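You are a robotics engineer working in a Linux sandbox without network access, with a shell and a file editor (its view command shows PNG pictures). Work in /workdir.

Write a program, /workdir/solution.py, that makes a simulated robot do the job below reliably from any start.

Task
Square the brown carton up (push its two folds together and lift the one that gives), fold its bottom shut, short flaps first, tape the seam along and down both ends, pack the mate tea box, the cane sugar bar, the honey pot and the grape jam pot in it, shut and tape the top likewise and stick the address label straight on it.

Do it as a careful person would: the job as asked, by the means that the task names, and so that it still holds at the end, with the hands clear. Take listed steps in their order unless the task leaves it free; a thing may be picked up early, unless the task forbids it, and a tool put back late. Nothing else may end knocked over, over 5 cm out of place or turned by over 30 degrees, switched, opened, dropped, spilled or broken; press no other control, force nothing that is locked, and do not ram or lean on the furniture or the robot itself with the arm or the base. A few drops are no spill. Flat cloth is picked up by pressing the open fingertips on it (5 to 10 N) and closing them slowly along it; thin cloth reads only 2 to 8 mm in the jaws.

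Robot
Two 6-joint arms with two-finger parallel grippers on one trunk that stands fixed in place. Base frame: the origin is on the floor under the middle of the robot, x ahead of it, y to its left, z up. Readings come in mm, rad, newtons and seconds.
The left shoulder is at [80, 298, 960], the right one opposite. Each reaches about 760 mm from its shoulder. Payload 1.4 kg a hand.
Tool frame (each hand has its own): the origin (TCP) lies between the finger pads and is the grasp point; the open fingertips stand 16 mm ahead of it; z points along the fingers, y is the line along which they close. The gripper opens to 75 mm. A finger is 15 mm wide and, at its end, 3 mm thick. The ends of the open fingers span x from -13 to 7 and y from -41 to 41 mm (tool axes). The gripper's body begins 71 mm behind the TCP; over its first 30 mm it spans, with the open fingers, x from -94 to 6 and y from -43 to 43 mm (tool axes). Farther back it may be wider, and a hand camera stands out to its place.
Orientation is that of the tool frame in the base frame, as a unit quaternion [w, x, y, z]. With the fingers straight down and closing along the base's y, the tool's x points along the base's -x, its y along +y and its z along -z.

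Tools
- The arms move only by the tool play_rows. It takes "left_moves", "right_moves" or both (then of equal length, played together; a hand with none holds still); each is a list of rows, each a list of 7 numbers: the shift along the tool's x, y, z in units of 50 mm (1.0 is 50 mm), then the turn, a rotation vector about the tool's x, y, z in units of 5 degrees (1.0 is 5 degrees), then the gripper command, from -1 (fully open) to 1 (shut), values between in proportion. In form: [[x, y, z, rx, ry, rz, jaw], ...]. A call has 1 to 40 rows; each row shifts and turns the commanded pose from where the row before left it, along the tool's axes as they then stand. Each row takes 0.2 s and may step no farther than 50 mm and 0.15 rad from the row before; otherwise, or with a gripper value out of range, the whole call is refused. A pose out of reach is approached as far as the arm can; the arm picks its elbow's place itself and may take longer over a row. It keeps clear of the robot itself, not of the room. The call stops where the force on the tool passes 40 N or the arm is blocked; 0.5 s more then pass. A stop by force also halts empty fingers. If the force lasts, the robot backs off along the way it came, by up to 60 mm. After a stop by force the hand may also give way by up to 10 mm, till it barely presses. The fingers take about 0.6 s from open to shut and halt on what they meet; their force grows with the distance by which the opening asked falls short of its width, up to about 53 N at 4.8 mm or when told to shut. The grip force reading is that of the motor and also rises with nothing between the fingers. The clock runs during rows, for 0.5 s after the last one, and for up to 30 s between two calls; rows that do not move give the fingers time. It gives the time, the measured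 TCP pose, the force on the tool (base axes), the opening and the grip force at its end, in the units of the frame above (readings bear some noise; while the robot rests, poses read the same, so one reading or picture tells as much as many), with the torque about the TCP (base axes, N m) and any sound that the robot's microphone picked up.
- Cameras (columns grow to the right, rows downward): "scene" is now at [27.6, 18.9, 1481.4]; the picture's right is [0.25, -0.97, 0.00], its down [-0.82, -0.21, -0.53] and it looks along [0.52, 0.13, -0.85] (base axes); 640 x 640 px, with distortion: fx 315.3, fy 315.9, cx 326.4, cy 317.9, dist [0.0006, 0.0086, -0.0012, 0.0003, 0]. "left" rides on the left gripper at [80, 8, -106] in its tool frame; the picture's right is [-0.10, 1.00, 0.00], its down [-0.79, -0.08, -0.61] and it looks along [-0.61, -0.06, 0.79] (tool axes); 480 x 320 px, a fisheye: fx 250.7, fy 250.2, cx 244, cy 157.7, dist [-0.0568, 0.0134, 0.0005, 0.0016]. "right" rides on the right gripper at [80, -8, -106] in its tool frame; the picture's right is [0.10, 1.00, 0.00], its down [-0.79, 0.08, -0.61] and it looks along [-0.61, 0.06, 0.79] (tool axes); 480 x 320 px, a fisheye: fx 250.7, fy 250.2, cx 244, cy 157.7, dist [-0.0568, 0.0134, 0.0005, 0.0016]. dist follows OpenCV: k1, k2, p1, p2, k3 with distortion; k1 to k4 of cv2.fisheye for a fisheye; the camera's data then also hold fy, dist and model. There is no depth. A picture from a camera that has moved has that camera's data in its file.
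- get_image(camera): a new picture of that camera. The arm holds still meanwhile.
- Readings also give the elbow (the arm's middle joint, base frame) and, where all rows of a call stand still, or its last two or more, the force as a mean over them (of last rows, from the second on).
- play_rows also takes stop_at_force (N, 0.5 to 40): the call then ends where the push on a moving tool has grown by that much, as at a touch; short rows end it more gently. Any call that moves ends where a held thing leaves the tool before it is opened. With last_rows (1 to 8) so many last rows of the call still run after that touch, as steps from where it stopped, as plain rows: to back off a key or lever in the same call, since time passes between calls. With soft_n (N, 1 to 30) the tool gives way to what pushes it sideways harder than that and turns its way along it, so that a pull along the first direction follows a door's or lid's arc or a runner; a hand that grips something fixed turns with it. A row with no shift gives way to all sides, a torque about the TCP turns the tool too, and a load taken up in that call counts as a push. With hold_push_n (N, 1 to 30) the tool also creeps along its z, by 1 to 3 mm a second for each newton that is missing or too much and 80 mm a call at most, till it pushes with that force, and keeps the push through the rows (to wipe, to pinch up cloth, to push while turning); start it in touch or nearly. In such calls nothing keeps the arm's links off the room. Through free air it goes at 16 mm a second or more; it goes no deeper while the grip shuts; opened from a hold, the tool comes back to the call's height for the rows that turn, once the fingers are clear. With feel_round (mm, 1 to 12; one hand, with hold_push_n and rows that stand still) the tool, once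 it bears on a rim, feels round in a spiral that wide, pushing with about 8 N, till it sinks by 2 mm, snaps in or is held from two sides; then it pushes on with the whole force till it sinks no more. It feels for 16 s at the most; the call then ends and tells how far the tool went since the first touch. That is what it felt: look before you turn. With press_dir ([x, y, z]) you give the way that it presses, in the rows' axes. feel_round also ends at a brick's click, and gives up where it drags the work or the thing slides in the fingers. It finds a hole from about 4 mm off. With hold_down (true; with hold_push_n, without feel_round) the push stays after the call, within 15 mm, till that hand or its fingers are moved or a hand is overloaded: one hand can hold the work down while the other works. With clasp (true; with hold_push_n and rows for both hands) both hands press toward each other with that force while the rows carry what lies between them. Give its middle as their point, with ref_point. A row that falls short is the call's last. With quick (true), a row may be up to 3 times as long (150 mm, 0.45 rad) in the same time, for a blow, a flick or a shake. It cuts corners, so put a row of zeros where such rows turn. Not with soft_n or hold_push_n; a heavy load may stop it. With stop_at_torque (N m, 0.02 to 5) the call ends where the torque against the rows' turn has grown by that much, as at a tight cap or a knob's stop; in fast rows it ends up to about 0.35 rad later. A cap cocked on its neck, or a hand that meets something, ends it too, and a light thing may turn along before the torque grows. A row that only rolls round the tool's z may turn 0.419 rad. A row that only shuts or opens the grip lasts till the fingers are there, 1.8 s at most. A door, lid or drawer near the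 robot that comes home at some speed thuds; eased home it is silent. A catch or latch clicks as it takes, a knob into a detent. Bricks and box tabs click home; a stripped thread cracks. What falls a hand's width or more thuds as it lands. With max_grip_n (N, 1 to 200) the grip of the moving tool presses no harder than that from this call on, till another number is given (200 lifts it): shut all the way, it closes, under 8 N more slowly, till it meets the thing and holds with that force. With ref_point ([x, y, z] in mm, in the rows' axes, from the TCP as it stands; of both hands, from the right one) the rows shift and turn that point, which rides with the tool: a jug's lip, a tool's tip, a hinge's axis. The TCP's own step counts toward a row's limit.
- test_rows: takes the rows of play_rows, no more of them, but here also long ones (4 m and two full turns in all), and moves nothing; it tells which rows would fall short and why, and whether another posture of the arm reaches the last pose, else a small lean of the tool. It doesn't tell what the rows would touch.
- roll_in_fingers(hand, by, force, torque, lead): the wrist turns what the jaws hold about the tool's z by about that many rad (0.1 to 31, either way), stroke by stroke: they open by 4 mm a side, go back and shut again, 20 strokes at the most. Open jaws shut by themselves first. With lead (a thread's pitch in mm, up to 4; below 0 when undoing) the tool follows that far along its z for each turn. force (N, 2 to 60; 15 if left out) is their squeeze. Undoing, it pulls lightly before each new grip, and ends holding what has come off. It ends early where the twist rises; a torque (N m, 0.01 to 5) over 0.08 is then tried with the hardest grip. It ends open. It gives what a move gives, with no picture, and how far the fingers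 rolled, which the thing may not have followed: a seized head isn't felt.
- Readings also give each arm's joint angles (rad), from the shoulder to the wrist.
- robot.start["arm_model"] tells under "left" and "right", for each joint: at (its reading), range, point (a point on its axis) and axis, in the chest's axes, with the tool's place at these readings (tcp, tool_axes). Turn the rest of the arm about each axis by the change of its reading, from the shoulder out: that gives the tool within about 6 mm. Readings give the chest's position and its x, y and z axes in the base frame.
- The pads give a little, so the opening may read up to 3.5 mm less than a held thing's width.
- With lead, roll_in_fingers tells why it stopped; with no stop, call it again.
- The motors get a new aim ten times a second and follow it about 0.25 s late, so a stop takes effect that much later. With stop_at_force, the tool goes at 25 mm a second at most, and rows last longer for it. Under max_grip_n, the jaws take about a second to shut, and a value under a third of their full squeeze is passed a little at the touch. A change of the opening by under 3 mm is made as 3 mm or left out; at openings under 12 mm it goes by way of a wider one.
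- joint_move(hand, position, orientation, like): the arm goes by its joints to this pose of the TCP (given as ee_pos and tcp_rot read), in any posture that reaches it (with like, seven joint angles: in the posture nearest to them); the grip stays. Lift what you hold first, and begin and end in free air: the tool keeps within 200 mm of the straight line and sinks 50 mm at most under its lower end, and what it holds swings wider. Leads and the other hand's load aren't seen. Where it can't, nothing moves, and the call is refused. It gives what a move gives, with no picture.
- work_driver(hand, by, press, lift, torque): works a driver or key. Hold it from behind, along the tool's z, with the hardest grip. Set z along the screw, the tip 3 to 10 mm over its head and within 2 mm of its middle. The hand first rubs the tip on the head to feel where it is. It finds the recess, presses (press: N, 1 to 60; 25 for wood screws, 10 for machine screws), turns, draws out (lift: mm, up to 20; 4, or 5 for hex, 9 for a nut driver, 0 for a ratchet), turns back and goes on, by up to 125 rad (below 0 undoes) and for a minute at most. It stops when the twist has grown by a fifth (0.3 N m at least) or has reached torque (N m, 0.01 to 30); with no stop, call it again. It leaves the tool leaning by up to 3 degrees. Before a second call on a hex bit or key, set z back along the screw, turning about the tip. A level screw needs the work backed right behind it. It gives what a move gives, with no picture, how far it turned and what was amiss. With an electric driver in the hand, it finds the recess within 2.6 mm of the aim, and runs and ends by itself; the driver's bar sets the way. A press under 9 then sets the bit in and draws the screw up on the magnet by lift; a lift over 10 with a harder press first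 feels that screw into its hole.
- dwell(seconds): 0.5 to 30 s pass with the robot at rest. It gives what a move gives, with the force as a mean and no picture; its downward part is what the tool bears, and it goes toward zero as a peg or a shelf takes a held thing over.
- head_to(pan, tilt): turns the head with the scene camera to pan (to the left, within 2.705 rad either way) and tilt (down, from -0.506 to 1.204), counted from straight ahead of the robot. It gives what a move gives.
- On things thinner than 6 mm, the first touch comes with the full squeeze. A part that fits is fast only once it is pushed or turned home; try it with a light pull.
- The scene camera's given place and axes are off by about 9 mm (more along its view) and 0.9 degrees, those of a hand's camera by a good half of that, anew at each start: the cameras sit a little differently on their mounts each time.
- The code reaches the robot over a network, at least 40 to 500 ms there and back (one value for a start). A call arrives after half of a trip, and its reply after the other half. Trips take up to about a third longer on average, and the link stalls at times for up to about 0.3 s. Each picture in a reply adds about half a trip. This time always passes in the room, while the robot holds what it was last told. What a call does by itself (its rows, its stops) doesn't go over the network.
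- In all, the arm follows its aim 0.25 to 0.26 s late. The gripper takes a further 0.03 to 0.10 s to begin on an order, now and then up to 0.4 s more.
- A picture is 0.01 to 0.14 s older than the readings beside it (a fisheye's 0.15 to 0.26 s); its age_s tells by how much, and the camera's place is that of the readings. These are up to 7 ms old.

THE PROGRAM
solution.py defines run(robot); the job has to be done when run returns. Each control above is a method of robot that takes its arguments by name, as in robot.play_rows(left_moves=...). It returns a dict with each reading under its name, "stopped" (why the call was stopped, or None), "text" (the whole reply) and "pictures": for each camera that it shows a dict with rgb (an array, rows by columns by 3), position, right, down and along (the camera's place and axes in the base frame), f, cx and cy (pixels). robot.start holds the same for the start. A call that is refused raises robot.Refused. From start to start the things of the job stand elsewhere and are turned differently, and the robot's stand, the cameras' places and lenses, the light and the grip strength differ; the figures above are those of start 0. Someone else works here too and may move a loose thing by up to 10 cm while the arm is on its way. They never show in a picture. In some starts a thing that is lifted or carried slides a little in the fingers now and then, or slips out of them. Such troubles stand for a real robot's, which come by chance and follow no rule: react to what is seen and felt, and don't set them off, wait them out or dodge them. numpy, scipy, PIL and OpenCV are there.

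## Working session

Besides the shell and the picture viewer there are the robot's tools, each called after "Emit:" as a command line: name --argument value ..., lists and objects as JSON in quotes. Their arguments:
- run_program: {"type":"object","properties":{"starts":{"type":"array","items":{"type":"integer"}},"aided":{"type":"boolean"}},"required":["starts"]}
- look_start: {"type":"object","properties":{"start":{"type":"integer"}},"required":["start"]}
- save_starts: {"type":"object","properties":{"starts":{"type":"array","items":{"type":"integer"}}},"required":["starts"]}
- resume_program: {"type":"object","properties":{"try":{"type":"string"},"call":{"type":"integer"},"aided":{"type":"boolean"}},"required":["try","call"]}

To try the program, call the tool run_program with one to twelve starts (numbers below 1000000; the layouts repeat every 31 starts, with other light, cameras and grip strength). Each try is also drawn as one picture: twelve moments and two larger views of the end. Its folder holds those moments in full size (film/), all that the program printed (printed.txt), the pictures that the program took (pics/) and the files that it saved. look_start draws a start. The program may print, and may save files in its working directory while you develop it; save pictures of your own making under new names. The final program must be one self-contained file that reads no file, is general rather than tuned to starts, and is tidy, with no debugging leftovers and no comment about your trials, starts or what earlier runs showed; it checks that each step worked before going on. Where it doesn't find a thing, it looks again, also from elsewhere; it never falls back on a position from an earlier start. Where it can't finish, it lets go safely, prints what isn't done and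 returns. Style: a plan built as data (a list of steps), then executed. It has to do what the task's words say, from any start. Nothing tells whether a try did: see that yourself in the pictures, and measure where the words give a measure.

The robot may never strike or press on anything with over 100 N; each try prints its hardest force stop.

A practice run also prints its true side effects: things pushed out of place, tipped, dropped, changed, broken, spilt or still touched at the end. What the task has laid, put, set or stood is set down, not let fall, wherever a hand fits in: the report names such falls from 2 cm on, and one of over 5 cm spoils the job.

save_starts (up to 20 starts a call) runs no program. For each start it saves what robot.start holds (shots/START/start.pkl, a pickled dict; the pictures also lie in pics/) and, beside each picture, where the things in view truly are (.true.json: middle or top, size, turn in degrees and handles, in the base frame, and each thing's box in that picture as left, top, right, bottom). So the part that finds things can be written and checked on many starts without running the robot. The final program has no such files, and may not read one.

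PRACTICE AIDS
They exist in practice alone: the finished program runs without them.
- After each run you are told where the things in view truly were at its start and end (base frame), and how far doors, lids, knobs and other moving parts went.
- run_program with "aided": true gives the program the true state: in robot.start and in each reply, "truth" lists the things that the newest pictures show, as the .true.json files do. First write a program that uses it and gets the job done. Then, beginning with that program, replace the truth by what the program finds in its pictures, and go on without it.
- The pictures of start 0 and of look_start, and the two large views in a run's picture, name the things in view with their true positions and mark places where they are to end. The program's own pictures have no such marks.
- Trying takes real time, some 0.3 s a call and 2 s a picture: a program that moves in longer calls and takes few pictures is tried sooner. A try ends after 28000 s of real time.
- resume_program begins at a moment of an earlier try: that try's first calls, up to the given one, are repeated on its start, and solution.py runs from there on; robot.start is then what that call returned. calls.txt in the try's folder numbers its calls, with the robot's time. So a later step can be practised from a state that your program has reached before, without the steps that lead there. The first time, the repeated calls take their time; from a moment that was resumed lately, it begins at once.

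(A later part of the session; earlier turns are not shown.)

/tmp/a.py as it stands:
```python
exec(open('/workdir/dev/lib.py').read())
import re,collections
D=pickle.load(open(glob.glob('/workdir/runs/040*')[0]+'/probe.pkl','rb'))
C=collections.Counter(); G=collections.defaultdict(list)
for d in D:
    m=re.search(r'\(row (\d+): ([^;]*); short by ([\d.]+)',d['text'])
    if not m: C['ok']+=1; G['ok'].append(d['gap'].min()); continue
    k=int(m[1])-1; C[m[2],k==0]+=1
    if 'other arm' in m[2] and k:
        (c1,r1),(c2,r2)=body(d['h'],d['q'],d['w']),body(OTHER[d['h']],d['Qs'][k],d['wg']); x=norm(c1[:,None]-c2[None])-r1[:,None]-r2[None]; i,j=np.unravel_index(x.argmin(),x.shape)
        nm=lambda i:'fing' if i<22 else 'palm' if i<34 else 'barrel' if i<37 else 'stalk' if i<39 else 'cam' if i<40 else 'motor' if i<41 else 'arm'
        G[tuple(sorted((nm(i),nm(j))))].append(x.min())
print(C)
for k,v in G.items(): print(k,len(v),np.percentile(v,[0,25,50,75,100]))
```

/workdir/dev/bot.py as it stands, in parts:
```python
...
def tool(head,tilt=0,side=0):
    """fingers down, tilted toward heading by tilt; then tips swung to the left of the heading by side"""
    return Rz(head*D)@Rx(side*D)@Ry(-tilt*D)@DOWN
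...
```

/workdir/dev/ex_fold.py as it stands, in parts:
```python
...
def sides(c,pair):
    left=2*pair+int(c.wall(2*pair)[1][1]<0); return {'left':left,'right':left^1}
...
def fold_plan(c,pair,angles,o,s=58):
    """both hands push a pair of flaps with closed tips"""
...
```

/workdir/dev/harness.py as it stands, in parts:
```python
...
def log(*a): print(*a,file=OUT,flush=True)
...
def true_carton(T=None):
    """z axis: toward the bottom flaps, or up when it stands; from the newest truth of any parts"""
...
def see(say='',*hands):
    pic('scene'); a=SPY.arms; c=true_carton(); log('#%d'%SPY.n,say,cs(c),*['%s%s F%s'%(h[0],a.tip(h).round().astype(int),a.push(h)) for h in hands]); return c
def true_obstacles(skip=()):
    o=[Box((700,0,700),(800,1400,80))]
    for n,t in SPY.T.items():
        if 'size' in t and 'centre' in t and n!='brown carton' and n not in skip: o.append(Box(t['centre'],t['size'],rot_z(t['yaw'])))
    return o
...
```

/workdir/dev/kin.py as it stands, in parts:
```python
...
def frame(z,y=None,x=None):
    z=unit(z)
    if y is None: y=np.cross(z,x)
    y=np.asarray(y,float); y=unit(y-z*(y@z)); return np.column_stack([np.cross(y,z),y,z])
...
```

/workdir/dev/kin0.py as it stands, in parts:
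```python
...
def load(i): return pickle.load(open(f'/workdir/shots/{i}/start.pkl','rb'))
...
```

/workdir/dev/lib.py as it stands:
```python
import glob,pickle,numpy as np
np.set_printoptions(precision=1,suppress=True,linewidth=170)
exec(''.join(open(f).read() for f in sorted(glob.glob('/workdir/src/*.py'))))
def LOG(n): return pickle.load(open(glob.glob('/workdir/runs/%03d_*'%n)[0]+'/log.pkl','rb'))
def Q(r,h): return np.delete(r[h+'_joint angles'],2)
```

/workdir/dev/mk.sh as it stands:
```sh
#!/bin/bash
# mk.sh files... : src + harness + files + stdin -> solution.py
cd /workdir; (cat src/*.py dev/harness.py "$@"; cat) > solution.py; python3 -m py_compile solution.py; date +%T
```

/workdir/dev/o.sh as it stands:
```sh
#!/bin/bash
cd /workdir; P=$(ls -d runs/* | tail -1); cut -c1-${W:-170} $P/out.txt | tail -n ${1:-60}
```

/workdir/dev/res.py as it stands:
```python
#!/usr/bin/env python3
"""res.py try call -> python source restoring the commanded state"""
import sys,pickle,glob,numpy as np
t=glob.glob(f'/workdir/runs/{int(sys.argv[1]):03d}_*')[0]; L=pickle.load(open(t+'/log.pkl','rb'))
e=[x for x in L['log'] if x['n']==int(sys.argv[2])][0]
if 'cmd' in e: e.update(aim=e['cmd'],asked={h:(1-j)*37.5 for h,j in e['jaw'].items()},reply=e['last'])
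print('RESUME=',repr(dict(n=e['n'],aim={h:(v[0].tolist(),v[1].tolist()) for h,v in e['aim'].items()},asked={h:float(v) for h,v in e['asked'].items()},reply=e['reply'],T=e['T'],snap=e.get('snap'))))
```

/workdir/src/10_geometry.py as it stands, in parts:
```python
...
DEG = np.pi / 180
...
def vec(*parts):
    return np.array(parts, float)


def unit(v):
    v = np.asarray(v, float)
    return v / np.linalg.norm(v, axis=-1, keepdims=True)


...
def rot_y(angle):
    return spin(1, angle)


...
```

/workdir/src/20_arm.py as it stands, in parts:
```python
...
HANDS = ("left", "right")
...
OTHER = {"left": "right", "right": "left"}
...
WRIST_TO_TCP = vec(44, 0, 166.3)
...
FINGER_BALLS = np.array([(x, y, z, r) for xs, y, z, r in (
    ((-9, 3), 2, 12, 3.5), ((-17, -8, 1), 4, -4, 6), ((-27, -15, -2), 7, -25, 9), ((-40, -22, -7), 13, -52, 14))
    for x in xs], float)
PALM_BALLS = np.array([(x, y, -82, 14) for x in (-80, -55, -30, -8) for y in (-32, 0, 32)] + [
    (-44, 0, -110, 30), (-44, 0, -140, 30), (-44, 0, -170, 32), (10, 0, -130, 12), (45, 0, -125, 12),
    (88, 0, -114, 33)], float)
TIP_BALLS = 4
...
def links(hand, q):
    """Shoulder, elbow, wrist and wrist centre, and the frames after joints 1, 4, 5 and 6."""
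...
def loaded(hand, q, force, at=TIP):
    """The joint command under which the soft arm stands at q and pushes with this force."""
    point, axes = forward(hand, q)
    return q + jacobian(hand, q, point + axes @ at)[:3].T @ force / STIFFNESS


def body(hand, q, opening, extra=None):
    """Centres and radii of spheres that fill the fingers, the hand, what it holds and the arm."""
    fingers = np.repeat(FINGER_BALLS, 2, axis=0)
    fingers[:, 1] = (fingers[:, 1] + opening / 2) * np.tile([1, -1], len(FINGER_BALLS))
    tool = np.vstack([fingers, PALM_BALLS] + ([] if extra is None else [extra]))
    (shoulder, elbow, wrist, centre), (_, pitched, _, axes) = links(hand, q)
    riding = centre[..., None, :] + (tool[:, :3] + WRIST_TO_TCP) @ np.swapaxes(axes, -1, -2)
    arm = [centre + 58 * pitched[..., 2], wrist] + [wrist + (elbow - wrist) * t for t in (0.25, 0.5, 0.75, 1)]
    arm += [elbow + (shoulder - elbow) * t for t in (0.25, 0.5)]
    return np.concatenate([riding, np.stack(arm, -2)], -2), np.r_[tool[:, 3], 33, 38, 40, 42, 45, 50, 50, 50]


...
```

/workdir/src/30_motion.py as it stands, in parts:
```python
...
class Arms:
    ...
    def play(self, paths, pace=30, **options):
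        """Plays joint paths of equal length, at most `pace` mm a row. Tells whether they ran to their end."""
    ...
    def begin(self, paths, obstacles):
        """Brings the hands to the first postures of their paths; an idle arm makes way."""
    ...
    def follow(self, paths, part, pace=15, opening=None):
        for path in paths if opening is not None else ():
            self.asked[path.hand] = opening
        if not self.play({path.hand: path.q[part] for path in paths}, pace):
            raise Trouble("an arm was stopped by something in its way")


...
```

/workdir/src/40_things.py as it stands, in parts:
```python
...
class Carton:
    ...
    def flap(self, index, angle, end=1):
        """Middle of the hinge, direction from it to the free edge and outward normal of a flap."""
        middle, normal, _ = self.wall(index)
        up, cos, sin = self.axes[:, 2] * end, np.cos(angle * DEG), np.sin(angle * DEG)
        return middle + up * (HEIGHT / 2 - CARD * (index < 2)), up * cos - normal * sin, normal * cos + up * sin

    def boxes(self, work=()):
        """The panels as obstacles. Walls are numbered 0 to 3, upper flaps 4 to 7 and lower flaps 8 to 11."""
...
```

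Emit:
run_program --starts '[5]' --aided true

```text
start 5: the program ran to its end; ended at 364 s after 676 calls; force stops 0; side effects: none; picture: runs/040_start5/film.png
truly, at the start (base frame, mm): brown carton middle [423.0, -1.0, 742.0], turned -76.0 degrees; mate tea box middle [645.0, 262.0, 761.0], turned -159.0 degrees; brown carton inside top [380.0, -11.0, 818.0], turned -76.0 degrees; cane sugar bar middle [397.0, 318.0, 758.0], turned 39.0 degrees; honey pot middle [362.0, -393.0, 763.0], turned 47.0 degrees; grape jam pot middle [581.0, -316.0, 763.0], turned 133.0 degrees; address label middle [689.0, 104.0, 815.0], turned -81.0 degrees; red tape gun middle [504.0, -516.0, 769.0], turned 2.0 degrees; brown carton right bottom flap middle [385.0, -201.0, 744.0], turned to -0.0 degrees (shut 90.0, open 0.0); brown carton back bottom flap middle [373.0, -167.0, 751.0], turned to 0.0 degrees (shut 90.0, open 0.0); brown carton right wall middle [468.0, -180.0, 744.0], turned to 2.0 degrees (shut 90.0, open 0.0)
truly, at the end (base frame, mm): brown carton middle [423.0, -1.0, 742.0], turned -76.0 degrees; mate tea box middle [645.0, 262.0, 761.0], turned -159.0 degrees; brown carton inside top [380.0, -11.0, 818.0], turned -76.0 degrees; cane sugar bar middle [397.0, 318.0, 758.0], turned 39.0 degrees; honey pot middle [362.0, -393.0, 763.0], turned 47.0 degrees; grape jam pot middle [581.0, -316.0, 763.0], turned 133.0 degrees; address label middle [689.0, 104.0, 815.0], turned -81.0 degrees; brown carton left bottom flap middle [333.0, 13.0, 748.0], turned to 0.0 degrees (shut 90.0, open 0.0); brown carton left wall middle [415.0, 34.0, 748.0], turned to 2.0 degrees (shut 90.0, open 0.0); brown carton front bottom flap middle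 [337.0, -22.0, 742.0], turned to 0.0 degrees (shut 90.0, open 0.0); brown carton left top flap middle [498.0, 54.0, 748.0], turned to 0.0 degrees (shut 90.0, open 0.0); brown carton front top flap middle [510.0, 21.0, 742.0], turned to 0.0 degrees (shut 90.0, open 0.0); brown carton back bottom flap middle [373.0, -167.0, 751.0], turned to 0.0 degrees (shut 90.0, open 0.0); brown carton back wall middle [459.0, -146.0, 751.0], turned to 178.0 degrees (shut 90.0, open 0.0); brown carton back top flap middle [546.0, -125.0, 751.0], turned to 0.0 degrees (shut 90.0, open 0.0); label feeder middle [715.0, 108.0, 777.0], turned -81.0 degrees
truly, parts that move: brown carton right bottom flap turns from 90 (shut) to 0 (open) degrees: -0 at the start, -0 to -0 on the way, -0 at the end; brown carton back bottom flap turns from 90 (shut) to 0 (open) degrees: 0 at the start, 0 to 0 on the way, 0 at the end; brown carton right wall turns from 90 (shut) to 0 (open) degrees: 2 at the start, 2 to 2 on the way, 2 at the end; brown carton left wall turns from 90 (shut) to 0 (open) degrees: 2 at the start, 2 to 2 on the way, 2 at the end; brown carton left bottom flap turns from 90 (shut) to 0 (open) degrees: 0 at the start, 0 to 0 on the way, 0 at the end; brown carton front bottom flap turns from 90 (shut) to 0 (open) degrees: 0 at the start, 0 to 0 on the way, 0 at the end; brown carton left top flap turns from 90 (shut) to 0 (open) degrees: 0 at the start, 0 to 0 on the way, 0 at the end; brown carton front top flap turns from 90 (shut) to 0 (open) degrees: 0 at the start, 0 to 0 on the way, 0 at the end
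```

```bash
cd /workdir; W=250 dev/o.sh; sed -i 's/039/040/' /tmp/a.py; python3 /tmp/a.py
```

```text
right hand would fall short: row 38, 39 (row 38: the arm would meet the other arm; short by 3.0 mm and 0.0 rad; no clear posture reaches the last pose from here; it does with the tool turned by [-0.05
every row is in reach
every row is in reach
right hand would fall short: row 38, 39 (row 38: the arm would meet the other arm; short by 9.0 mm and 0.0 rad; no clear posture reaches the last pose from here; it does with the tool turned by [0.175
every row is in reach
every row is in reach
Counter({('the arm would meet the other arm', False): 339, 'ok': 283, ('joint 4 at its end (1 is at the shoulder)', True): 6, ("the arm would meet the robot's body", True): 2})
('fing', 'palm') 69 [-23.1 -17.7 -12.3  -0.2  26.3]
ok 283 [-62.6 -29.5 -17.6 -11.   -0.4]
('fing', 'fing') 24 [-23.7 -16.4 -13.7  -5.8  11.1]
('palm', 'palm') 32 [-23.9 -16.2  -9.4   1.5  11.2]
('motor', 'palm') 42 [-7.8 -0.3  7.  13.7 28.8]
('barrel', 'palm') 12 [-31.9 -15.7  -8.9   6.9  22.6]
('cam', 'fing') 12 [-34.2 -26.7 -16.8   1.5  11.7]
('barrel', 'fing') 7 [-30.7 -25.7 -23.1 -17.9 -10.2]
('barrel', 'cam') 32 [-48.9 -35.7 -29.4 -21.5   4.8]
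('arm', 'motor') 10 [ 7.9 15.5 17.7 19.7 20.4]
('cam', 'palm') 20 [-34.7 -29.4 -14.2  -9.1  -2.8]
('motor', 'motor') 20 [-2.8  3.7  8.  13.5 15.5]
('barrel', 'motor') 4 [ 0.7  3.1  7.7 13.9 21. ]
('cam', 'motor') 27 [-33.2 -26.6 -21.2 -16.4  -5.9]
('fing', 'motor') 7 [ 5.   9.3 12.8 14.5 25.3]
('palm', 'stalk') 3 [-14.4 -12.9 -11.4 -10.   -8.6]
('arm', 'cam') 3 [-10.3 -10.3 -10.3  -4.4   1.4]
('cam', 'cam') 6 [-32.2 -20.5 -12.7  -7.2   5.3]
('cam', 'stalk') 5 [-33.9 -27.7 -22.6 -17.8 -16.9]
('fing', 'stalk') 4 [-22.  -12.1  -8.7  -3.9  10.2]
```

```bash
cd /workdir; cat > /tmp/fit.py <<'EOF'
exec(open('/workdir/dev/lib.py').read())
import re
from scipy.optimize import minimize
D=pickle.load(open(glob.glob('/workdir/runs/040*')[0]+'/probe.pkl','rb'))
S=[]
for d in D:
    m=re.search(r'\(row (\d+): ([^;]*); short by ([\d.]+)',d['text']); Qs=d['Qs']
    if not m: S+=[(d,Qs[k],0) for k in (38,35,32,29)]; continue
    k=int(m[1])-1
    if 'other arm' in m[2] and k: S.append((d,Qs[k]+(Qs[k-1]-Qs[k])*min(1,float(m[3])/6.3*.7),1)); S+=[(d,Qs[j],0) for j in (k-3,k-6) if j>=0]
# ball: frame(0 tool,1 pitched@centre,2 fore@wrist), x,y,z,r, mirror, rides
B=[(0,*b,1,1) for b in FINGER_BALLS]+[(0,x,32,-82,14,1,0) for x in(-80,-55,-30,-8)]+[(0,x,0,-82,14,0,0) for x in(-80,-55,-30,-8)]
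B+=[(0,-44,0,-110,30,0,0),(0,-44,0,-140,30,0,0),(0,-44,0,-170,32,0,0),(0,10,0,-130,8,0,0),(0,45,0,-125,8,0,0),(0,88,0,-114,16,0,0)]
B+=[(1,0,0,50,34,0,0),(1,15,14,72,22,1,0),(1,-18,14,72,22,1,0),(1,-74,0,0,38,0,0),(1,-45,0,50,25,0,0),(2,-61,0,-15,40,0,0),(2,-122,0,-30,42,0,0)]
B=np.array(B,float); ix=np.r_[np.arange(len(B)),np.flatnonzero(B[:,5])]; sg=np.r_[np.ones(len(B)),-np.ones(int(B[:,5].sum()))]
def frames(h,q):
    (sh,el,wr,ce),(base,pi,ya,ax)=links(h,q); fore=base@rot_y((q[1]+q[2])/DEG-90)
    return np.array([ax,pi,fore]),np.array([ce+ax@WRIST_TO_TCP,ce,wr])
F=[[frames(d['h'],d['qa']) for d,q,b in S],[frames(OTHER[d['h']],q) for d,q,b in S]]
fr=B[ix,0].astype(int); R=[np.array([f[0] for f in G])[:,fr] for G in F]; O=[np.array([f[1] for f in G])[:,fr] for G in F]
W=[np.array([d[k] for d,q,b in S]) for k in('w','wg')]; bd=np.array([b for d,q,b in S],bool); N=np.arange(len(S)); M=5
T0=B[:,1:5].copy(); sig=np.ones_like(T0)*12; sig[:5]=1.5; sig[B[:,5]==0,1]=.01
def f(t,rep=False):
    T=T0+t.reshape(T0.shape)*sig; C=[]
    for s in(0,1):
        p=np.tile(T[ix,:3],(len(S),1,1)); p[:,:,1]=(p[:,:,1]+B[ix,6]*W[s][:,None]/2)*sg; C.append(O[s]+np.einsum('nbij,nbj->nbi',R[s],p))
    d2=(C[0]**2).sum(-1)[:,:,None]+(C[1]**2).sum(-1)[:,None]-2*C[0]@C[1].transpose(0,2,1); G=np.sqrt(np.maximum(d2,1e-6))-T[ix,3][:,None]-T[ix,3][None]
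    k=G.reshape(len(S),-1).argmin(1); i,j=k//len(ix),k%len(ix); g=G[N,i,j]-M; e=np.where(bd,g,np.minimum(g,0))/3
    if rep: print('boundary',np.percentile(g[bd],[1,5,25,50,75,95,99]),'free',np.percentile(g[~bd],[0,1,5])); return T
    L=np.sqrt(1+e*e); de=e/L/3*np.where(bd|(g<0),1,0); u=unit(C[0][N,i]-C[1][N,j]); gr=np.zeros_like(T)
    for s,b,v in((0,i,u),(1,j,-u)):
        l=np.einsum('nij,ni->nj',R[s][N,b],v); l[:,1]*=sg[b]; np.add.at(gr,ix[b],np.c_[l,-np.ones(len(S))]*de[:,None])
    return L.sum()+.5*t@t,(gr*sig).ravel()+t
t=np.zeros(T0.size); f(t,1)
for it in range(500): l,g=f(t); v=g if it==0 else .9*v+g; t=t-v*(.002 if it<350 else .0005)
T=f(t,1)
for b,x in zip(B,T): print(b[[0,5,6]].astype(int),b[1:5],x.round())
EOF
time python3 /tmp/fit.py
```

```text
boundary [-33.1 -25.8 -19.2 -11.1  -4.4   8.3  20. ] free [-57.1 -31.1 -24. ]
boundary [-8.4 -4.9 -1.1  1.   2.8  7.5  9.9] free [-26.2  -3.7  -1.1]
[0 1 1] [-9.   2.  12.   3.5] [-9. -0. 12.  0.]
[0 1 1] [ 3.   2.  12.   3.5] [ 3.  1. 12.  0.]
[0 1 1] [-17.   4.  -4.   6.] [-18.   7.  -3.   2.]
[0 1 1] [-8.  4. -4.  6.] [-8.  4. -5.  1.]
[0 1 1] [ 1.  4. -4.  6.] [ 2.  3. -3.  1.]
[0 1 1] [-27.   7. -25.   9.] [-83. -19. -26.   1.]
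[0 1 1] [-15.   7. -25.   9.] [-25.   9. -40.   0.]
[0 1 1] [ -2.   7. -25.   9.] [ 23. -16. -22.   1.]
[0 1 1] [-40.  13. -52.  14.] [-36.  57. -61.   0.]
[0 1 1] [-22.  13. -52.  14.] [ -1.  42. -56.   1.]
[0 1 1] [ -7.  13. -52.  14.] [ -1.  67. -76.  -1.]
[0 1 0] [-80.  32. -82.  14.] [ -98.   50. -105.   -1.]
[0 1 0] [-55.  32. -82.  14.] [-64.  60. -84.   1.]
[0 1 0] [-30.  32. -82.  14.] [-34.  46. -93.   1.]
[0 1 0] [ -8.  32. -82.  14.] [-70.  54. -24.   2.]
[0 0 0] [-80.   0. -82.  14.] [-100.    0.  -91.    3.]
[0 0 0] [-55.   0. -82.  14.] [-69.  -0. -81.   2.]
[0 0 0] [-30.   0. -82.  14.] [-38.   0. -95.   2.]
[0 0 0] [ -8.   0. -82.  14.] [ 13.   0. -75.   2.]
[0 0 0] [ -44.    0. -110.   30.] [ -76.   -0. -141.    7.]
[0 0 0] [ -44.    0. -140.   30.] [ -23.   -0. -150.    9.]
[0 0 0] [ -44.    0. -170.   32.] [ -41.    0. -170.   18.]
[0 0 0] [  10.    0. -130.    8.] [  -5.    0. -115.    2.]
[0 0 0] [  45.    0. -125.    8.] [  80.   -0. -139.    4.]
[0 0 0] [  88.    0. -114.   16.] [ 104.    0. -112.    4.]
[1 0 0] [ 0.  0. 50. 34.] [27. -0. 87.  6.]
[1 1 0] [15. 14. 72. 22.] [13. 13. 68.  7.]
[1 1 0] [-18.  14.  72.  22.] [ 2. 19. 92.  9.]
[1 0 0] [-74.   0.   0.  38.] [-78.   0.  -4.  30.]
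[1 0 0] [-45.   0.  50.  25.] [-45.   0.  44.  22.]
[2 0 0] [-61.   0. -15.  40.] [-22.   0.   7.  42.]
[2 0 0] [-122.    0.  -30.   42.] [-142.    0.  -11.   41.]
real	1m31.977s
user	1m10.287s
sys	0m20.368s
```

```bash
cd /workdir; python3 - <<'EOF'
s=open('src/20_arm.py').read()
s=s.replace("(10, 0, -130, 12), (45, 0, -125, 12),\n    (88, 0, -114, 33)]","(10, 0, -130, 10), (45, 0, -125, 10),\n    (90, 0, -116, 20)]")
s=s.replace("for y in (-32, 0, 32)]","for y in (-36, 0, 36)]")
s=s.replace("arm = [centre + 58 * pitched[..., 2], wrist] + [","arm = [centre + 45 * pitched[..., 2], centre + pitched @ vec(5, 0, 76), wrist + 25 * pitched[..., 2], wrist]\n    arm += [")
s=s.replace("np.r_[tool[:, 3], 33, 38,","np.r_[tool[:, 3], 34, 34, 36, 38,")
open('src/20_arm.py','w').write(s)
EOF
sed -i "s/'motor' if i<41/'motor' if i<42/" /tmp/a.py; python3 /tmp/a.py
```

```text
Counter({('the arm would meet the other arm', False): 339, 'ok': 283, ('joint 4 at its end (1 is at the shoulder)', True): 6, ("the arm would meet the robot's body", True): 2})
('fing', 'palm') 51 [-22.9 -19.  -14.7  -7.9   7.5]
ok 283 [-62.6 -29.5 -17.6 -11.   -0.4]
('fing', 'fing') 21 [-23.7 -17.4 -13.6  -8.1  10.7]
('barrel', 'motor') 12 [-18.9 -15.5 -11.6  -6.4   0.8]
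('motor', 'palm') 46 [-19.2 -11.9  -4.1   0.1  18.3]
('barrel', 'palm') 8 [-34.  -20.4 -18.5 -15.2  16. ]
('cam', 'fing') 6 [-22.  -13.  -12.   -6.6  23. ]
('palm', 'palm') 23 [-24.4 -17.8 -15.9 -11.    4.2]
('barrel', 'fing') 8 [-30.7 -25.4 -22.5 -18.  -10.2]
('arm', 'motor') 34 [-24.7 -12.4  -4.4   2.2   8.1]
('cam', 'palm') 7 [-20.  -16.8 -14.9 -13.7   2.9]
('motor', 'motor') 46 [-24.1 -14.7 -11.4  -6.3   1.1]
('barrel', 'cam') 23 [-34.  -25.6 -19.6 -14.2  -1.5]
('arm', 'palm') 1 [10.9 10.9 10.9 10.9 10.9]
('motor', 'stalk') 4 [-15.8 -14.7 -13.6 -10.6  -4. ]
('cam', 'motor') 27 [-23.8 -19.9 -17.9 -15.1  -0.9]
('fing', 'motor') 10 [-9.5 -3.  -1.3  4.4 16.4]
('palm', 'stalk') 3 [-14.1 -13.6 -13.1 -10.9  -8.6]
('arm', 'cam') 2 [-15.1 -15.1 -15.  -14.9 -14.9]
('cam', 'cam') 1 [-6. -6. -6. -6. -6.]
('fing', 'stalk') 4 [-20.  -10.1  -6.7  -1.9  12.2]
('cam', 'stalk') 2 [-19.4 -15.4 -11.4  -7.4  -3.4]
```

```bash
cd /workdir; dev/res.py 35 141 > dev/_r.py; dev/mk.sh dev/_r.py dev/ex_fold.py <<'EOF'
def main(a):
    o=true_obstacles(); c=true_carton(); ks=sides(c,1)
    P=fold_plan(c,1,[(0,25),(0,4),(12,0),(60,0)],o,64); a.begin(P,o+c.boxes())
    a.follow(P,[1,2],10)
    for f in (3,6,9,12,15):
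        a.play({p.hand:loaded(p.hand,p.q[2],-c.flap(ks[p.hand],0)[2]*f) for p in P},pace=8); cc=see('f %d'%f,*HANDS); log(a.reply['left_ft_force'],a.reply['right_ft_force'])
        if max(cc.upper[2:])>30: break
EOF
time python3 dev/fake.py 5 | cut -c1-300 | head -2
```

```text
06:29:49
left strain 0.4 [[0, 30, 150], [30, 30, 150]]
right strain 0.0 [[45, 0, 30], [45, 0, 30]]
real	0m3.369s
user	0m3.270s
sys	0m0.225s
```

Emit:
resume_program --try "035_start5" --call 141 --aided true

```text
start 5: the program ran to its end; ended at 327 s after 13 calls; force stops 0; side effects: farm carton back bottom is still touched; farm carton front bottom is still touched; picture: runs/041_start5/film.png
truly, at the start (base frame, mm): brown carton middle [423.0, -1.0, 742.0], turned -76.0 degrees; mate tea box middle [645.0, 262.0, 761.0], turned -159.0 degrees; brown carton inside top [380.0, -11.0, 818.0], turned -76.0 degrees; cane sugar bar middle [397.0, 318.0, 758.0], turned 39.0 degrees; honey pot middle [362.0, -393.0, 763.0], turned 47.0 degrees; grape jam pot middle [581.0, -316.0, 763.0], turned 133.0 degrees; address label middle [689.0, 104.0, 815.0], turned -81.0 degrees; red tape gun middle [504.0, -516.0, 769.0], turned 2.0 degrees; brown carton right bottom flap middle [385.0, -201.0, 744.0], turned to -0.0 degrees (shut 90.0, open 0.0); brown carton back bottom flap middle [373.0, -167.0, 751.0], turned to 0.0 degrees (shut 90.0, open 0.0); brown carton right wall middle [468.0, -180.0, 744.0], turned to 2.0 degrees (shut 90.0, open 0.0)
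truly, at the end (base frame, mm): brown carton middle [382.0, -71.0, 872.0], turned -51.0 degrees; mate tea box middle [645.0, 262.0, 761.0], turned -159.0 degrees; brown carton inside top [442.0, -21.0, 914.0], turned -51.0 degrees; cane sugar bar middle [397.0, 318.0, 758.0], turned 39.0 degrees; honey pot middle [362.0, -393.0, 763.0], turned 47.0 degrees; grape jam pot middle [581.0, -316.0, 763.0], turned 133.0 degrees; address label middle [689.0, 104.0, 815.0], turned -81.0 degrees; brown carton back bottom flap middle [498.0, 24.0, 955.0], turned to 11.1 degrees (shut 90.0, open 0.0); brown carton front bottom flap middle [391.0, -63.0, 959.0], turned to 13.0 degrees (shut 90.0, open 0.0); brown carton left bottom flap middle [395.0, 37.0, 923.0], turned to 78.6 degrees (shut 90.0, open 0.0); brown carton back wall middle [501.0, 27.0, 866.0], turned to 90.3 degrees (shut 90.0, open 0.0); brown carton right bottom flap middle [490.0, -78.0, 925.0], turned to 76.3 degrees (shut 90.0, open 0.0); brown carton left wall middle [370.0, 64.0, 869.0], turned to 89.7 degrees (shut 90.0, open 0.0); brown carton right wall middle [513.0, -108.0, 869.0], turned to 89.7 degrees (shut 90.0, open 0.0); brown carton back top flap middle [498.0, 24.0, 778.0], turned to 0.6 degrees (shut 90.0, open 0.0); brown carton front top flap middle [380.0, -72.0, 783.0], turned to 0.6 degrees (shut 90.0, open 0.0)
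truly, parts that move: brown carton right bottom flap turns from 90 (shut) to 0 (open) degrees: -0 at the start, -0 to 76.3 on the way, 76.3 at the end; brown carton back bottom flap turns from 90 (shut) to 0 (open) degrees: 0 at the start, -1.5 to 11.1 on the way, 11.1 at the end; brown carton right wall turns from 90 (shut) to 0 (open) degrees: 2 at the start, 2 to 91 on the way, 89.7 at the end; brown carton left bottom flap turns from 90 (shut) to 0 (open) degrees: 78.6 at the start, 78.5 to 78.6 on the way, 78.6 at the end; brown carton front bottom flap turns from 90 (shut) to 0 (open) degrees: 1.2 at the start, 1.2 to 13 on the way, 13 at the end; brown carton left wall turns from 90 (shut) to 0 (open) degrees: 91 at the start, 89.6 to 91 on the way, 89.7 at the end; brown carton back wall turns from 90 (shut) to 0 (open) degrees: 89 at the start, 89 to 90.4 on the way, 90.3 at the end; brown carton right top flap turns from 90 (shut) to 0 (open) degrees: -0 at the start, -0 to -0 on the way, -0 at the end
```

```bash
cd /workdir; W=190 dev/o.sh
```

```text
left strain 0.4 [[0, 30, 150], [30, 30, 150]]
right strain 0.0 [[45, 0, 30], [45, 0, 30]]
#146 f 3 C[446 -19 867] yaw -50 up [ 0  0 57] corner 90 U[75 78  7  8] L[0 0 1 0] l[504  27 977] F[-2.5 -1.8  0.5] r[394 -66 982] F[ 2.3  1.9 -0.4]
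[1.4, 1.0, -0.9] [-4.6, -2.3, -1.4]
#148 f 6 C[445 -20 867] yaw -49 up [ 0  0 57] corner 90 U[75 78 10 12] L[0 0 1 1] l[499  24 978] F[-4.3 -3.   0.7] r[398 -61 988] F[ 3.7  3.1 -0.2]
[4.9, 3.8, -1.1] [-5.4, -4.2, -2.7]
#150 f 9 C[444 -20 867] yaw -49 up [ 0  0 57] corner 90 U[75 78 10 12] L[0 0 1 1] l[496  23 977] F[-6.2 -4.7  0.9] r[399 -60 989] F[ 6.1  5.  -0.2]
[5.7, 4.6, -1.3] [-4.5, -5.0, 0.8]
#152 f 12 C[442 -21 868] yaw -50 up [ 1  1 57] corner 90 U[76 79 10 13] L[0 0 1 1] l[495  22 977] F[-8.2 -6.6  1. ] r[399 -59 992] F[ 9.3  7.1 -1.1]
[7.4, 6.9, -2.2] [-6.5, -5.5, 1.5]
#154 f 15 C[441 -22 869] yaw -50 up [ 1  1 57] corner 90 U[76 79 11 13] L[0 0 1 1] l[495  20 977] F[-10.7  -7.9   1.1] r[401 -57 994] F[10.9  8.7 -0.6]
[11.7, 8.3, -0.3] [-9.7, -8.7, 0.0]
```

```bash
cd /workdir; ls; ls src dev; wc -l src/* dev/*.py
```

```text
__pycache__
dev
pics
runs
shots
solution.py
src
start0
v
dev:
_r.py
base0.py
bot.py
ex1.py
ex_fold.py
ex_turn.py
fake.py
harness.py
kin.py
kin0.py
last.sh
lay.py
lib.py
mk.sh
mont.py
o.sh
res.py
s1.py
show.py
stiff.py
tr.py

src:
10_geometry.py
20_arm.py
30_motion.py
40_things.py
  104 src/10_geometry.py
  194 src/20_arm.py
  190 src/30_motion.py
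   48 src/40_things.py
    1 dev/_r.py
   33 dev/base0.py
  137 dev/bot.py
   15 dev/ex1.py
   41 dev/ex_fold.py
   40 dev/ex_turn.py
   22 dev/fake.py
   68 dev/harness.py
   77 dev/kin.py
   21 dev/kin0.py
   23 dev/lay.py
    5 dev/lib.py
   13 dev/mont.py
    7 dev/res.py
   15 dev/s1.py
   23 dev/show.py
   18 dev/stiff.py
   25 dev/tr.py
 1120 total
```

```bash
cd /workdir; cat src/10_geometry.py src/20_arm.py
```

```text
import cv2
import numpy as np
from scipy.sparse.csgraph import dijkstra
from scipy.spatial.transform import Rotation

# ---------------------------------------------------------------- geometry
# Lengths are in mm and forces in N. Joint angles are in rad, all other angles in degrees.

DEG = np.pi / 180
X, Y, Z = np.eye(3)


def vec(*parts):
    return np.array(parts, float)


def unit(v):
    v = np.asarray(v, float)
    return v / np.linalg.norm(v, axis=-1, keepdims=True)


def norm(v):
    return np.linalg.norm(v, axis=-1)


def wrap(angle, period=360):
    return (angle + period / 2) % period - period / 2


def heading(angle):
    return vec(np.cos(angle * DEG), np.sin(angle * DEG), 0)


def bearing(v):
    return np.arctan2(v[1], v[0]) / DEG


def spin(axis, angle):
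    """Rotation matrices about the x, y or z axis (0, 1, 2), for one angle or an array of them."""
    angle = np.asarray(angle, float) * DEG
    i, j = (axis + 1) % 3, (axis + 2) % 3
    m = np.zeros(angle.shape + (3, 3))
    m[..., axis, axis] = 1
    m[..., i, i] = m[..., j, j] = np.cos(angle)
    m[..., j, i] = np.sin(angle)
    m[..., i, j] = -np.sin(angle)
    return m


def rot_x(angle):
    return spin(0, angle)


def rot_y(angle):
    return spin(1, angle)


def rot_z(angle):
    return spin(2, angle)


def from_rotvec(w):
    return Rotation.from_rotvec(w).as_matrix()


def to_rotvec(m):
    return Rotation.from_matrix(m).as_rotvec()


def grid(*ranges):
    """All combinations of the values, as one flat array for each range."""
    return [a.ravel() for a in np.meshgrid(*[np.asarray(r, float) for r in ranges], indexing="ij")]


def pointing(head, tilt=0, lean=0, roll=0):
    """Fingers down, tips swung toward the heading by tilt and to its left by lean, then rolled."""
    return rot_z(head) @ rot_x(lean) @ rot_y(180 - np.asarray(tilt)) @ rot_z(roll)


class Box:
    """An obstacle. The fingertips may touch one that is marked as work."""

    def __init__(self, centre, size, axes=np.eye(3), work=False):
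        self.centre, self.half = np.asarray(centre, float), np.asarray(size, float) / 2
        self.axes, self.work = axes, work

    def distance(self, points):
        d = np.abs((points - self.centre) @ self.axes) - self.half
        return norm(np.maximum(d, 0)) + np.minimum(d.max(-1), 0)


class Balls:
    """An obstacle made of spheres."""

    work = False

    def __init__(self, centres, radii):
        self.centres, self.radii = centres, radii

    def distance(self, points):
        square = (points ** 2).sum(-1)[..., None] + (self.centres ** 2).sum(-1) - 2 * points @ self.centres.T
        return (np.sqrt(np.maximum(square, 0)) - self.radii).min(-1)


# ---------------------------------------------------------------- arm model

HANDS = ("left", "right")
SIDE = {"left": 1, "right": -1}
OTHER = {"left": "right", "right": "left"}
UPPER_ARM, FOREARM, FOREARM_BEND, WRIST_LINK = 264.0, np.hypot(245, 60), np.arctan2(60, 245), 74.0
WRIST_TO_TCP = vec(44, 0, 166.3)
JOINT_LOW = vec(-2.58, -1.535, 0.035, -1.535, -1.535, -2.059)
JOINT_HIGH = vec(2.58, 2.059, 3.054, 1.535, 1.535, 2.059)
STIFFNESS = vec(80, 80, 80, 10, 10, 10)
FRICTION = vec(0.5, 0.8, 0.8, 0.1, 0.08, 0.08)
TIP = vec(-3, 0, 16)
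FULL_OPENING = 75.0
TRUNK = [Box((25, 0, 820), (180, 720, 160)), Box((0, 0, 1200), (90, 80, 700))]

FINGER_BALLS = np.array([(x, y, z, r) for xs, y, z, r in (
    ((-9, 3), 2, 12, 3.5), ((-17, -8, 1), 4, -4, 6), ((-27, -15, -2), 7, -25, 9), ((-40, -22, -7), 13, -52, 14))
    for x in xs], float)
PALM_BALLS = np.array([(x, y, -82, 14) for x in (-80, -55, -30, -8) for y in (-36, 0, 36)] + [
    (-44, 0, -110, 30), (-44, 0, -140, 30), (-44, 0, -170, 32), (10, 0, -130, 10), (45, 0, -125, 10),
    (90, 0, -116, 20)], float)
TIP_BALLS = 4


def arm_base(hand):
    return vec(60, 300 * SIDE[hand], 960)


def links(hand, q):
    """Shoulder, elbow, wrist and wrist centre, and the frames after joints 1, 4, 5 and 6."""
    q = np.asarray(q, float) / DEG
    base = rot_z(q[..., 0])
    shoulder = arm_base(hand) + base @ vec(20, 0, 0)
    elbow = shoulder + base @ rot_y(q[..., 1]) @ vec(0, 0, UPPER_ARM)
    fore = base @ rot_y(q[..., 1] + q[..., 2] - 90)
    wrist = elbow + fore @ vec(245, 0, 60)
    pitched = fore @ rot_y(q[..., 3])
    centre = wrist + pitched @ vec(WRIST_LINK, 0, 0)
    yawed = pitched @ rot_z(q[..., 4])
    return (shoulder, elbow, wrist, centre), (base, pitched, yawed, yawed @ rot_x(q[..., 5]) @ rot_y(90))


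def forward(hand, q):
    points, frames = links(hand, q)
    return points[3] + frames[3] @ WRIST_TO_TCP, frames[3]


def inverse(hand, point, axes, at=TIP):
    """Joint angles that bring the tool's point `at` to a pose, and their margin to the limits (degrees)."""
    c = point - axes @ (WRIST_TO_TCP + at) - arm_base(hand)
    q0 = np.arctan2(c[..., 1], c[..., 0])
    m = rot_z(-q0 / DEG) @ axes @ rot_y(-90)
    q4 = np.arcsin(np.clip(m[..., 1, 0], -1, 1))
    pitch = np.arctan2(-m[..., 2, 0], m[..., 0, 0])
    rest = rot_z(-q4 / DEG) @ rot_y(-pitch / DEG) @ m
    q5 = np.arctan2(rest[..., 2, 1], rest[..., 1, 1])
    out = np.hypot(c[..., 0], c[..., 1]) - 20 - WRIST_LINK * np.cos(pitch)
    up = c[..., 2] + WRIST_LINK * np.sin(pitch)
    span = np.hypot(out, up)
    bend = np.arccos(np.clip((span ** 2 - UPPER_ARM ** 2 - FOREARM ** 2) / (2 * UPPER_ARM * FOREARM), -1, 1))
    q1 = np.arctan2(out, up) - np.arctan2(FOREARM * np.sin(bend), UPPER_ARM + FOREARM * np.cos(bend))
    q2 = bend + FOREARM_BEND
    q = np.stack([q0, q1, q2, pitch - q1 - q2 + np.pi / 2, q4, q5], -1)
    return q, np.minimum(joint_margin(q), (UPPER_ARM + FOREARM - 4 - span) * 0.6)


def nearest(hand, point, axes, at=TIP):
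    """As inverse, but the attitude gives way where the wrist is at its limits."""
    for _ in range(8):
        q = within_reach(inverse(hand, point, axes, at)[0], 3)
        axes = forward(hand, q)[1]
    return q


def within_reach(q, margin=1):
    return np.clip(q, JOINT_LOW + (vec(0, 0, 23, 0, 0, 0) + margin) * DEG, JOINT_HIGH - margin * DEG)


def backed(hand, q, by):
    point, axes = forward(hand, q)
    return nearest(hand, point + axes @ TIP + by, axes)


def touching(point, normal, axes):
    """Where the middle of the shut fingertips is when they touch a face at this point."""
    return point + normal * (np.abs(normal @ axes) @ vec(8, 2.5, 0))[..., None]


def joint_margin(q):
    return np.minimum(q - JOINT_LOW, JOINT_HIGH - q).min(-1) / DEG


def jacobian(hand, q, point):
    """Speed (m/rad) of a point that rides with the tool, above the tool's rate of turn."""
    (shoulder, elbow, wrist, centre), (base, pitched, yawed, _) = links(hand, q)
    origins = np.array([arm_base(hand), shoulder, elbow, wrist, centre, centre])
    axes = np.array([Z, base[:, 1], base[:, 1], base[:, 1], pitched[:, 2], yawed[:, 0]])
    return np.vstack([np.cross(axes, point - origins).T / 1000, axes.T])


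def loaded(hand, q, force, at=TIP):
    """The joint command under which the soft arm stands at q and pushes with this force."""
    point, axes = forward(hand, q)
    return q + jacobian(hand, q, point + axes @ at)[:3].T @ force / STIFFNESS


def body(hand, q, opening, extra=None):
    """Centres and radii of spheres that fill the fingers, the hand, what it holds and the arm."""
    fingers = np.repeat(FINGER_BALLS, 2, axis=0)
    fingers[:, 1] = (fingers[:, 1] + opening / 2) * np.tile([1, -1], len(FINGER_BALLS))
    tool = np.vstack([fingers, PALM_BALLS] + ([] if extra is None else [extra]))
    (shoulder, elbow, wrist, centre), (_, pitched, _, axes) = links(hand, q)
    riding = centre[..., None, :] + (tool[:, :3] + WRIST_TO_TCP) @ np.swapaxes(axes, -1, -2)
    arm = [centre + 45 * pitched[..., 2], centre + pitched @ vec(5, 0, 76), wrist + 25 * pitched[..., 2], wrist]
    arm += [wrist + (elbow - wrist) * t for t in (0.25, 0.5, 0.75, 1)]
    arm += [elbow + (shoulder - elbow) * t for t in (0.25, 0.5)]
    return np.concatenate([riding, np.stack(arm, -2)], -2), np.r_[tool[:, 3], 34, 34, 36, 38, 40, 42, 45, 50, 50, 50]


def clearance(hand, q, opening, obstacles, extra=None):
    centres, radii = body(hand, q, opening, extra)
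    least = np.full(centres.shape[:-2], 200.0)
    for obstacle in obstacles:
        gap = obstacle.distance(centres) - radii
        least = np.minimum(least, gap[..., TIP_BALLS if obstacle.work else 0:].min(-1))
    for part in TRUNK:
        least = np.minimum(least, (part.distance(centres) - radii)[..., :-2].min(-1))
    return least


def strain(margin, gap, roomy=22):
    """How poor a posture is: 0 with ample room, 1 with little, over 20 out of reach or in collision."""
    return (np.maximum(0, 1 - margin / 14) ** 2 * 2 + 40 * (margin < 2.5) + 10 * np.maximum(0, -margin)
            + np.maximum(0, 1 - gap / roomy) ** 2 * 3 + 20 * (gap < 0))


class Path:
    """The easiest joint path through stations of (points, attitudes to choose from, obstacles, dislike).

    A rigid path makes the same choice at every station. Its strain is that of its worst posture."""

    def __init__(self, hand, stations, opening=0, at=TIP, extra=None, stride=35, roomy=22, rigid=False):
        self.hand, self.opening, self.extra = hand, opening, extra
        solved = [inverse(hand, point, axes.reshape(-1, 3, 3), at) for point, axes, _, _ in stations]
        least = np.min([margin for _, margin in solved], axis=0) if rigid else None
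        layers = []
        for (q, margin), (_, _, obstacles, dislike) in zip(solved, stations):
            reach = least if rigid else margin
            keep = np.flatnonzero(reach >= min(2.5, reach.max()))
            cost = strain(margin[keep], clearance(hand, q[keep], opening, obstacles, extra), roomy)
            layers.append((q[keep], keep, cost, cost + (dislike + np.zeros(len(q)))[keep]))
        total, back = layers[0][3], []
        for (before, *_), (q, _, _, cost) in zip(layers, layers[1:]):
            if rigid:
                back.append(np.arange(len(q)))
                total = total + cost + 30 * (np.abs(q - before).max(-1) > stride * DEG)
            else:
                jump = np.abs(q[:, None] - before[None]).max(-1) / DEG / stride
                through = total + jump ** 2 + 30 * (jump > 1)
                back.append(through.argmin(1))
                total = through.min(1) + cost
        picks = [int(total.argmin())]
        for step in back[::-1]:
            picks.insert(0, step[picks[0]])
        self.q = np.array([layer[0][i] for layer, i in zip(layers, picks)])
        self.picks = [int(layer[1][i]) for layer, i in zip(layers, picks)]
        self.cost = total.min() / len(layers)
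        self.strain = max(layer[2][i] for layer, i in zip(layers, picks))
        self.strain += 30 * (np.abs(np.diff(self.q, axis=0)) > stride * DEG).any()

    def padded(self, before, after):
        """Adds a posture at each end, shifted by these vectors, for coming and going."""
        self.q = np.vstack([backed(self.hand, self.q[0], before), self.q, backed(self.hand, self.q[-1], after)])
        return self

    def balls(self, index):
        centres, radii = body(self.hand, self.q[index], self.opening, self.extra)
        return Balls(centres, radii + 6)


def pair_paths(stations, **options):
    """Paths for both hands through their stations that also keep the arms apart."""
    def beside(hand, other):
        return Path(hand, [(point, axes, obstacles + [other.balls(i)], dislike) for i, (point, axes, obstacles, dislike)
                           in enumerate(stations[hand])], **options)

    pairs = []
    for first in HANDS:
        second = beside(OTHER[first], Path(first, stations[first], **options))
        pairs.append({first: beside(first, second), OTHER[first]: second})
        pairs[-1][OTHER[first]] = beside(OTHER[first], pairs[-1][first])
    return min(pairs, key=lambda pair: sum(path.strain + path.cost for path in pair.values()))
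```

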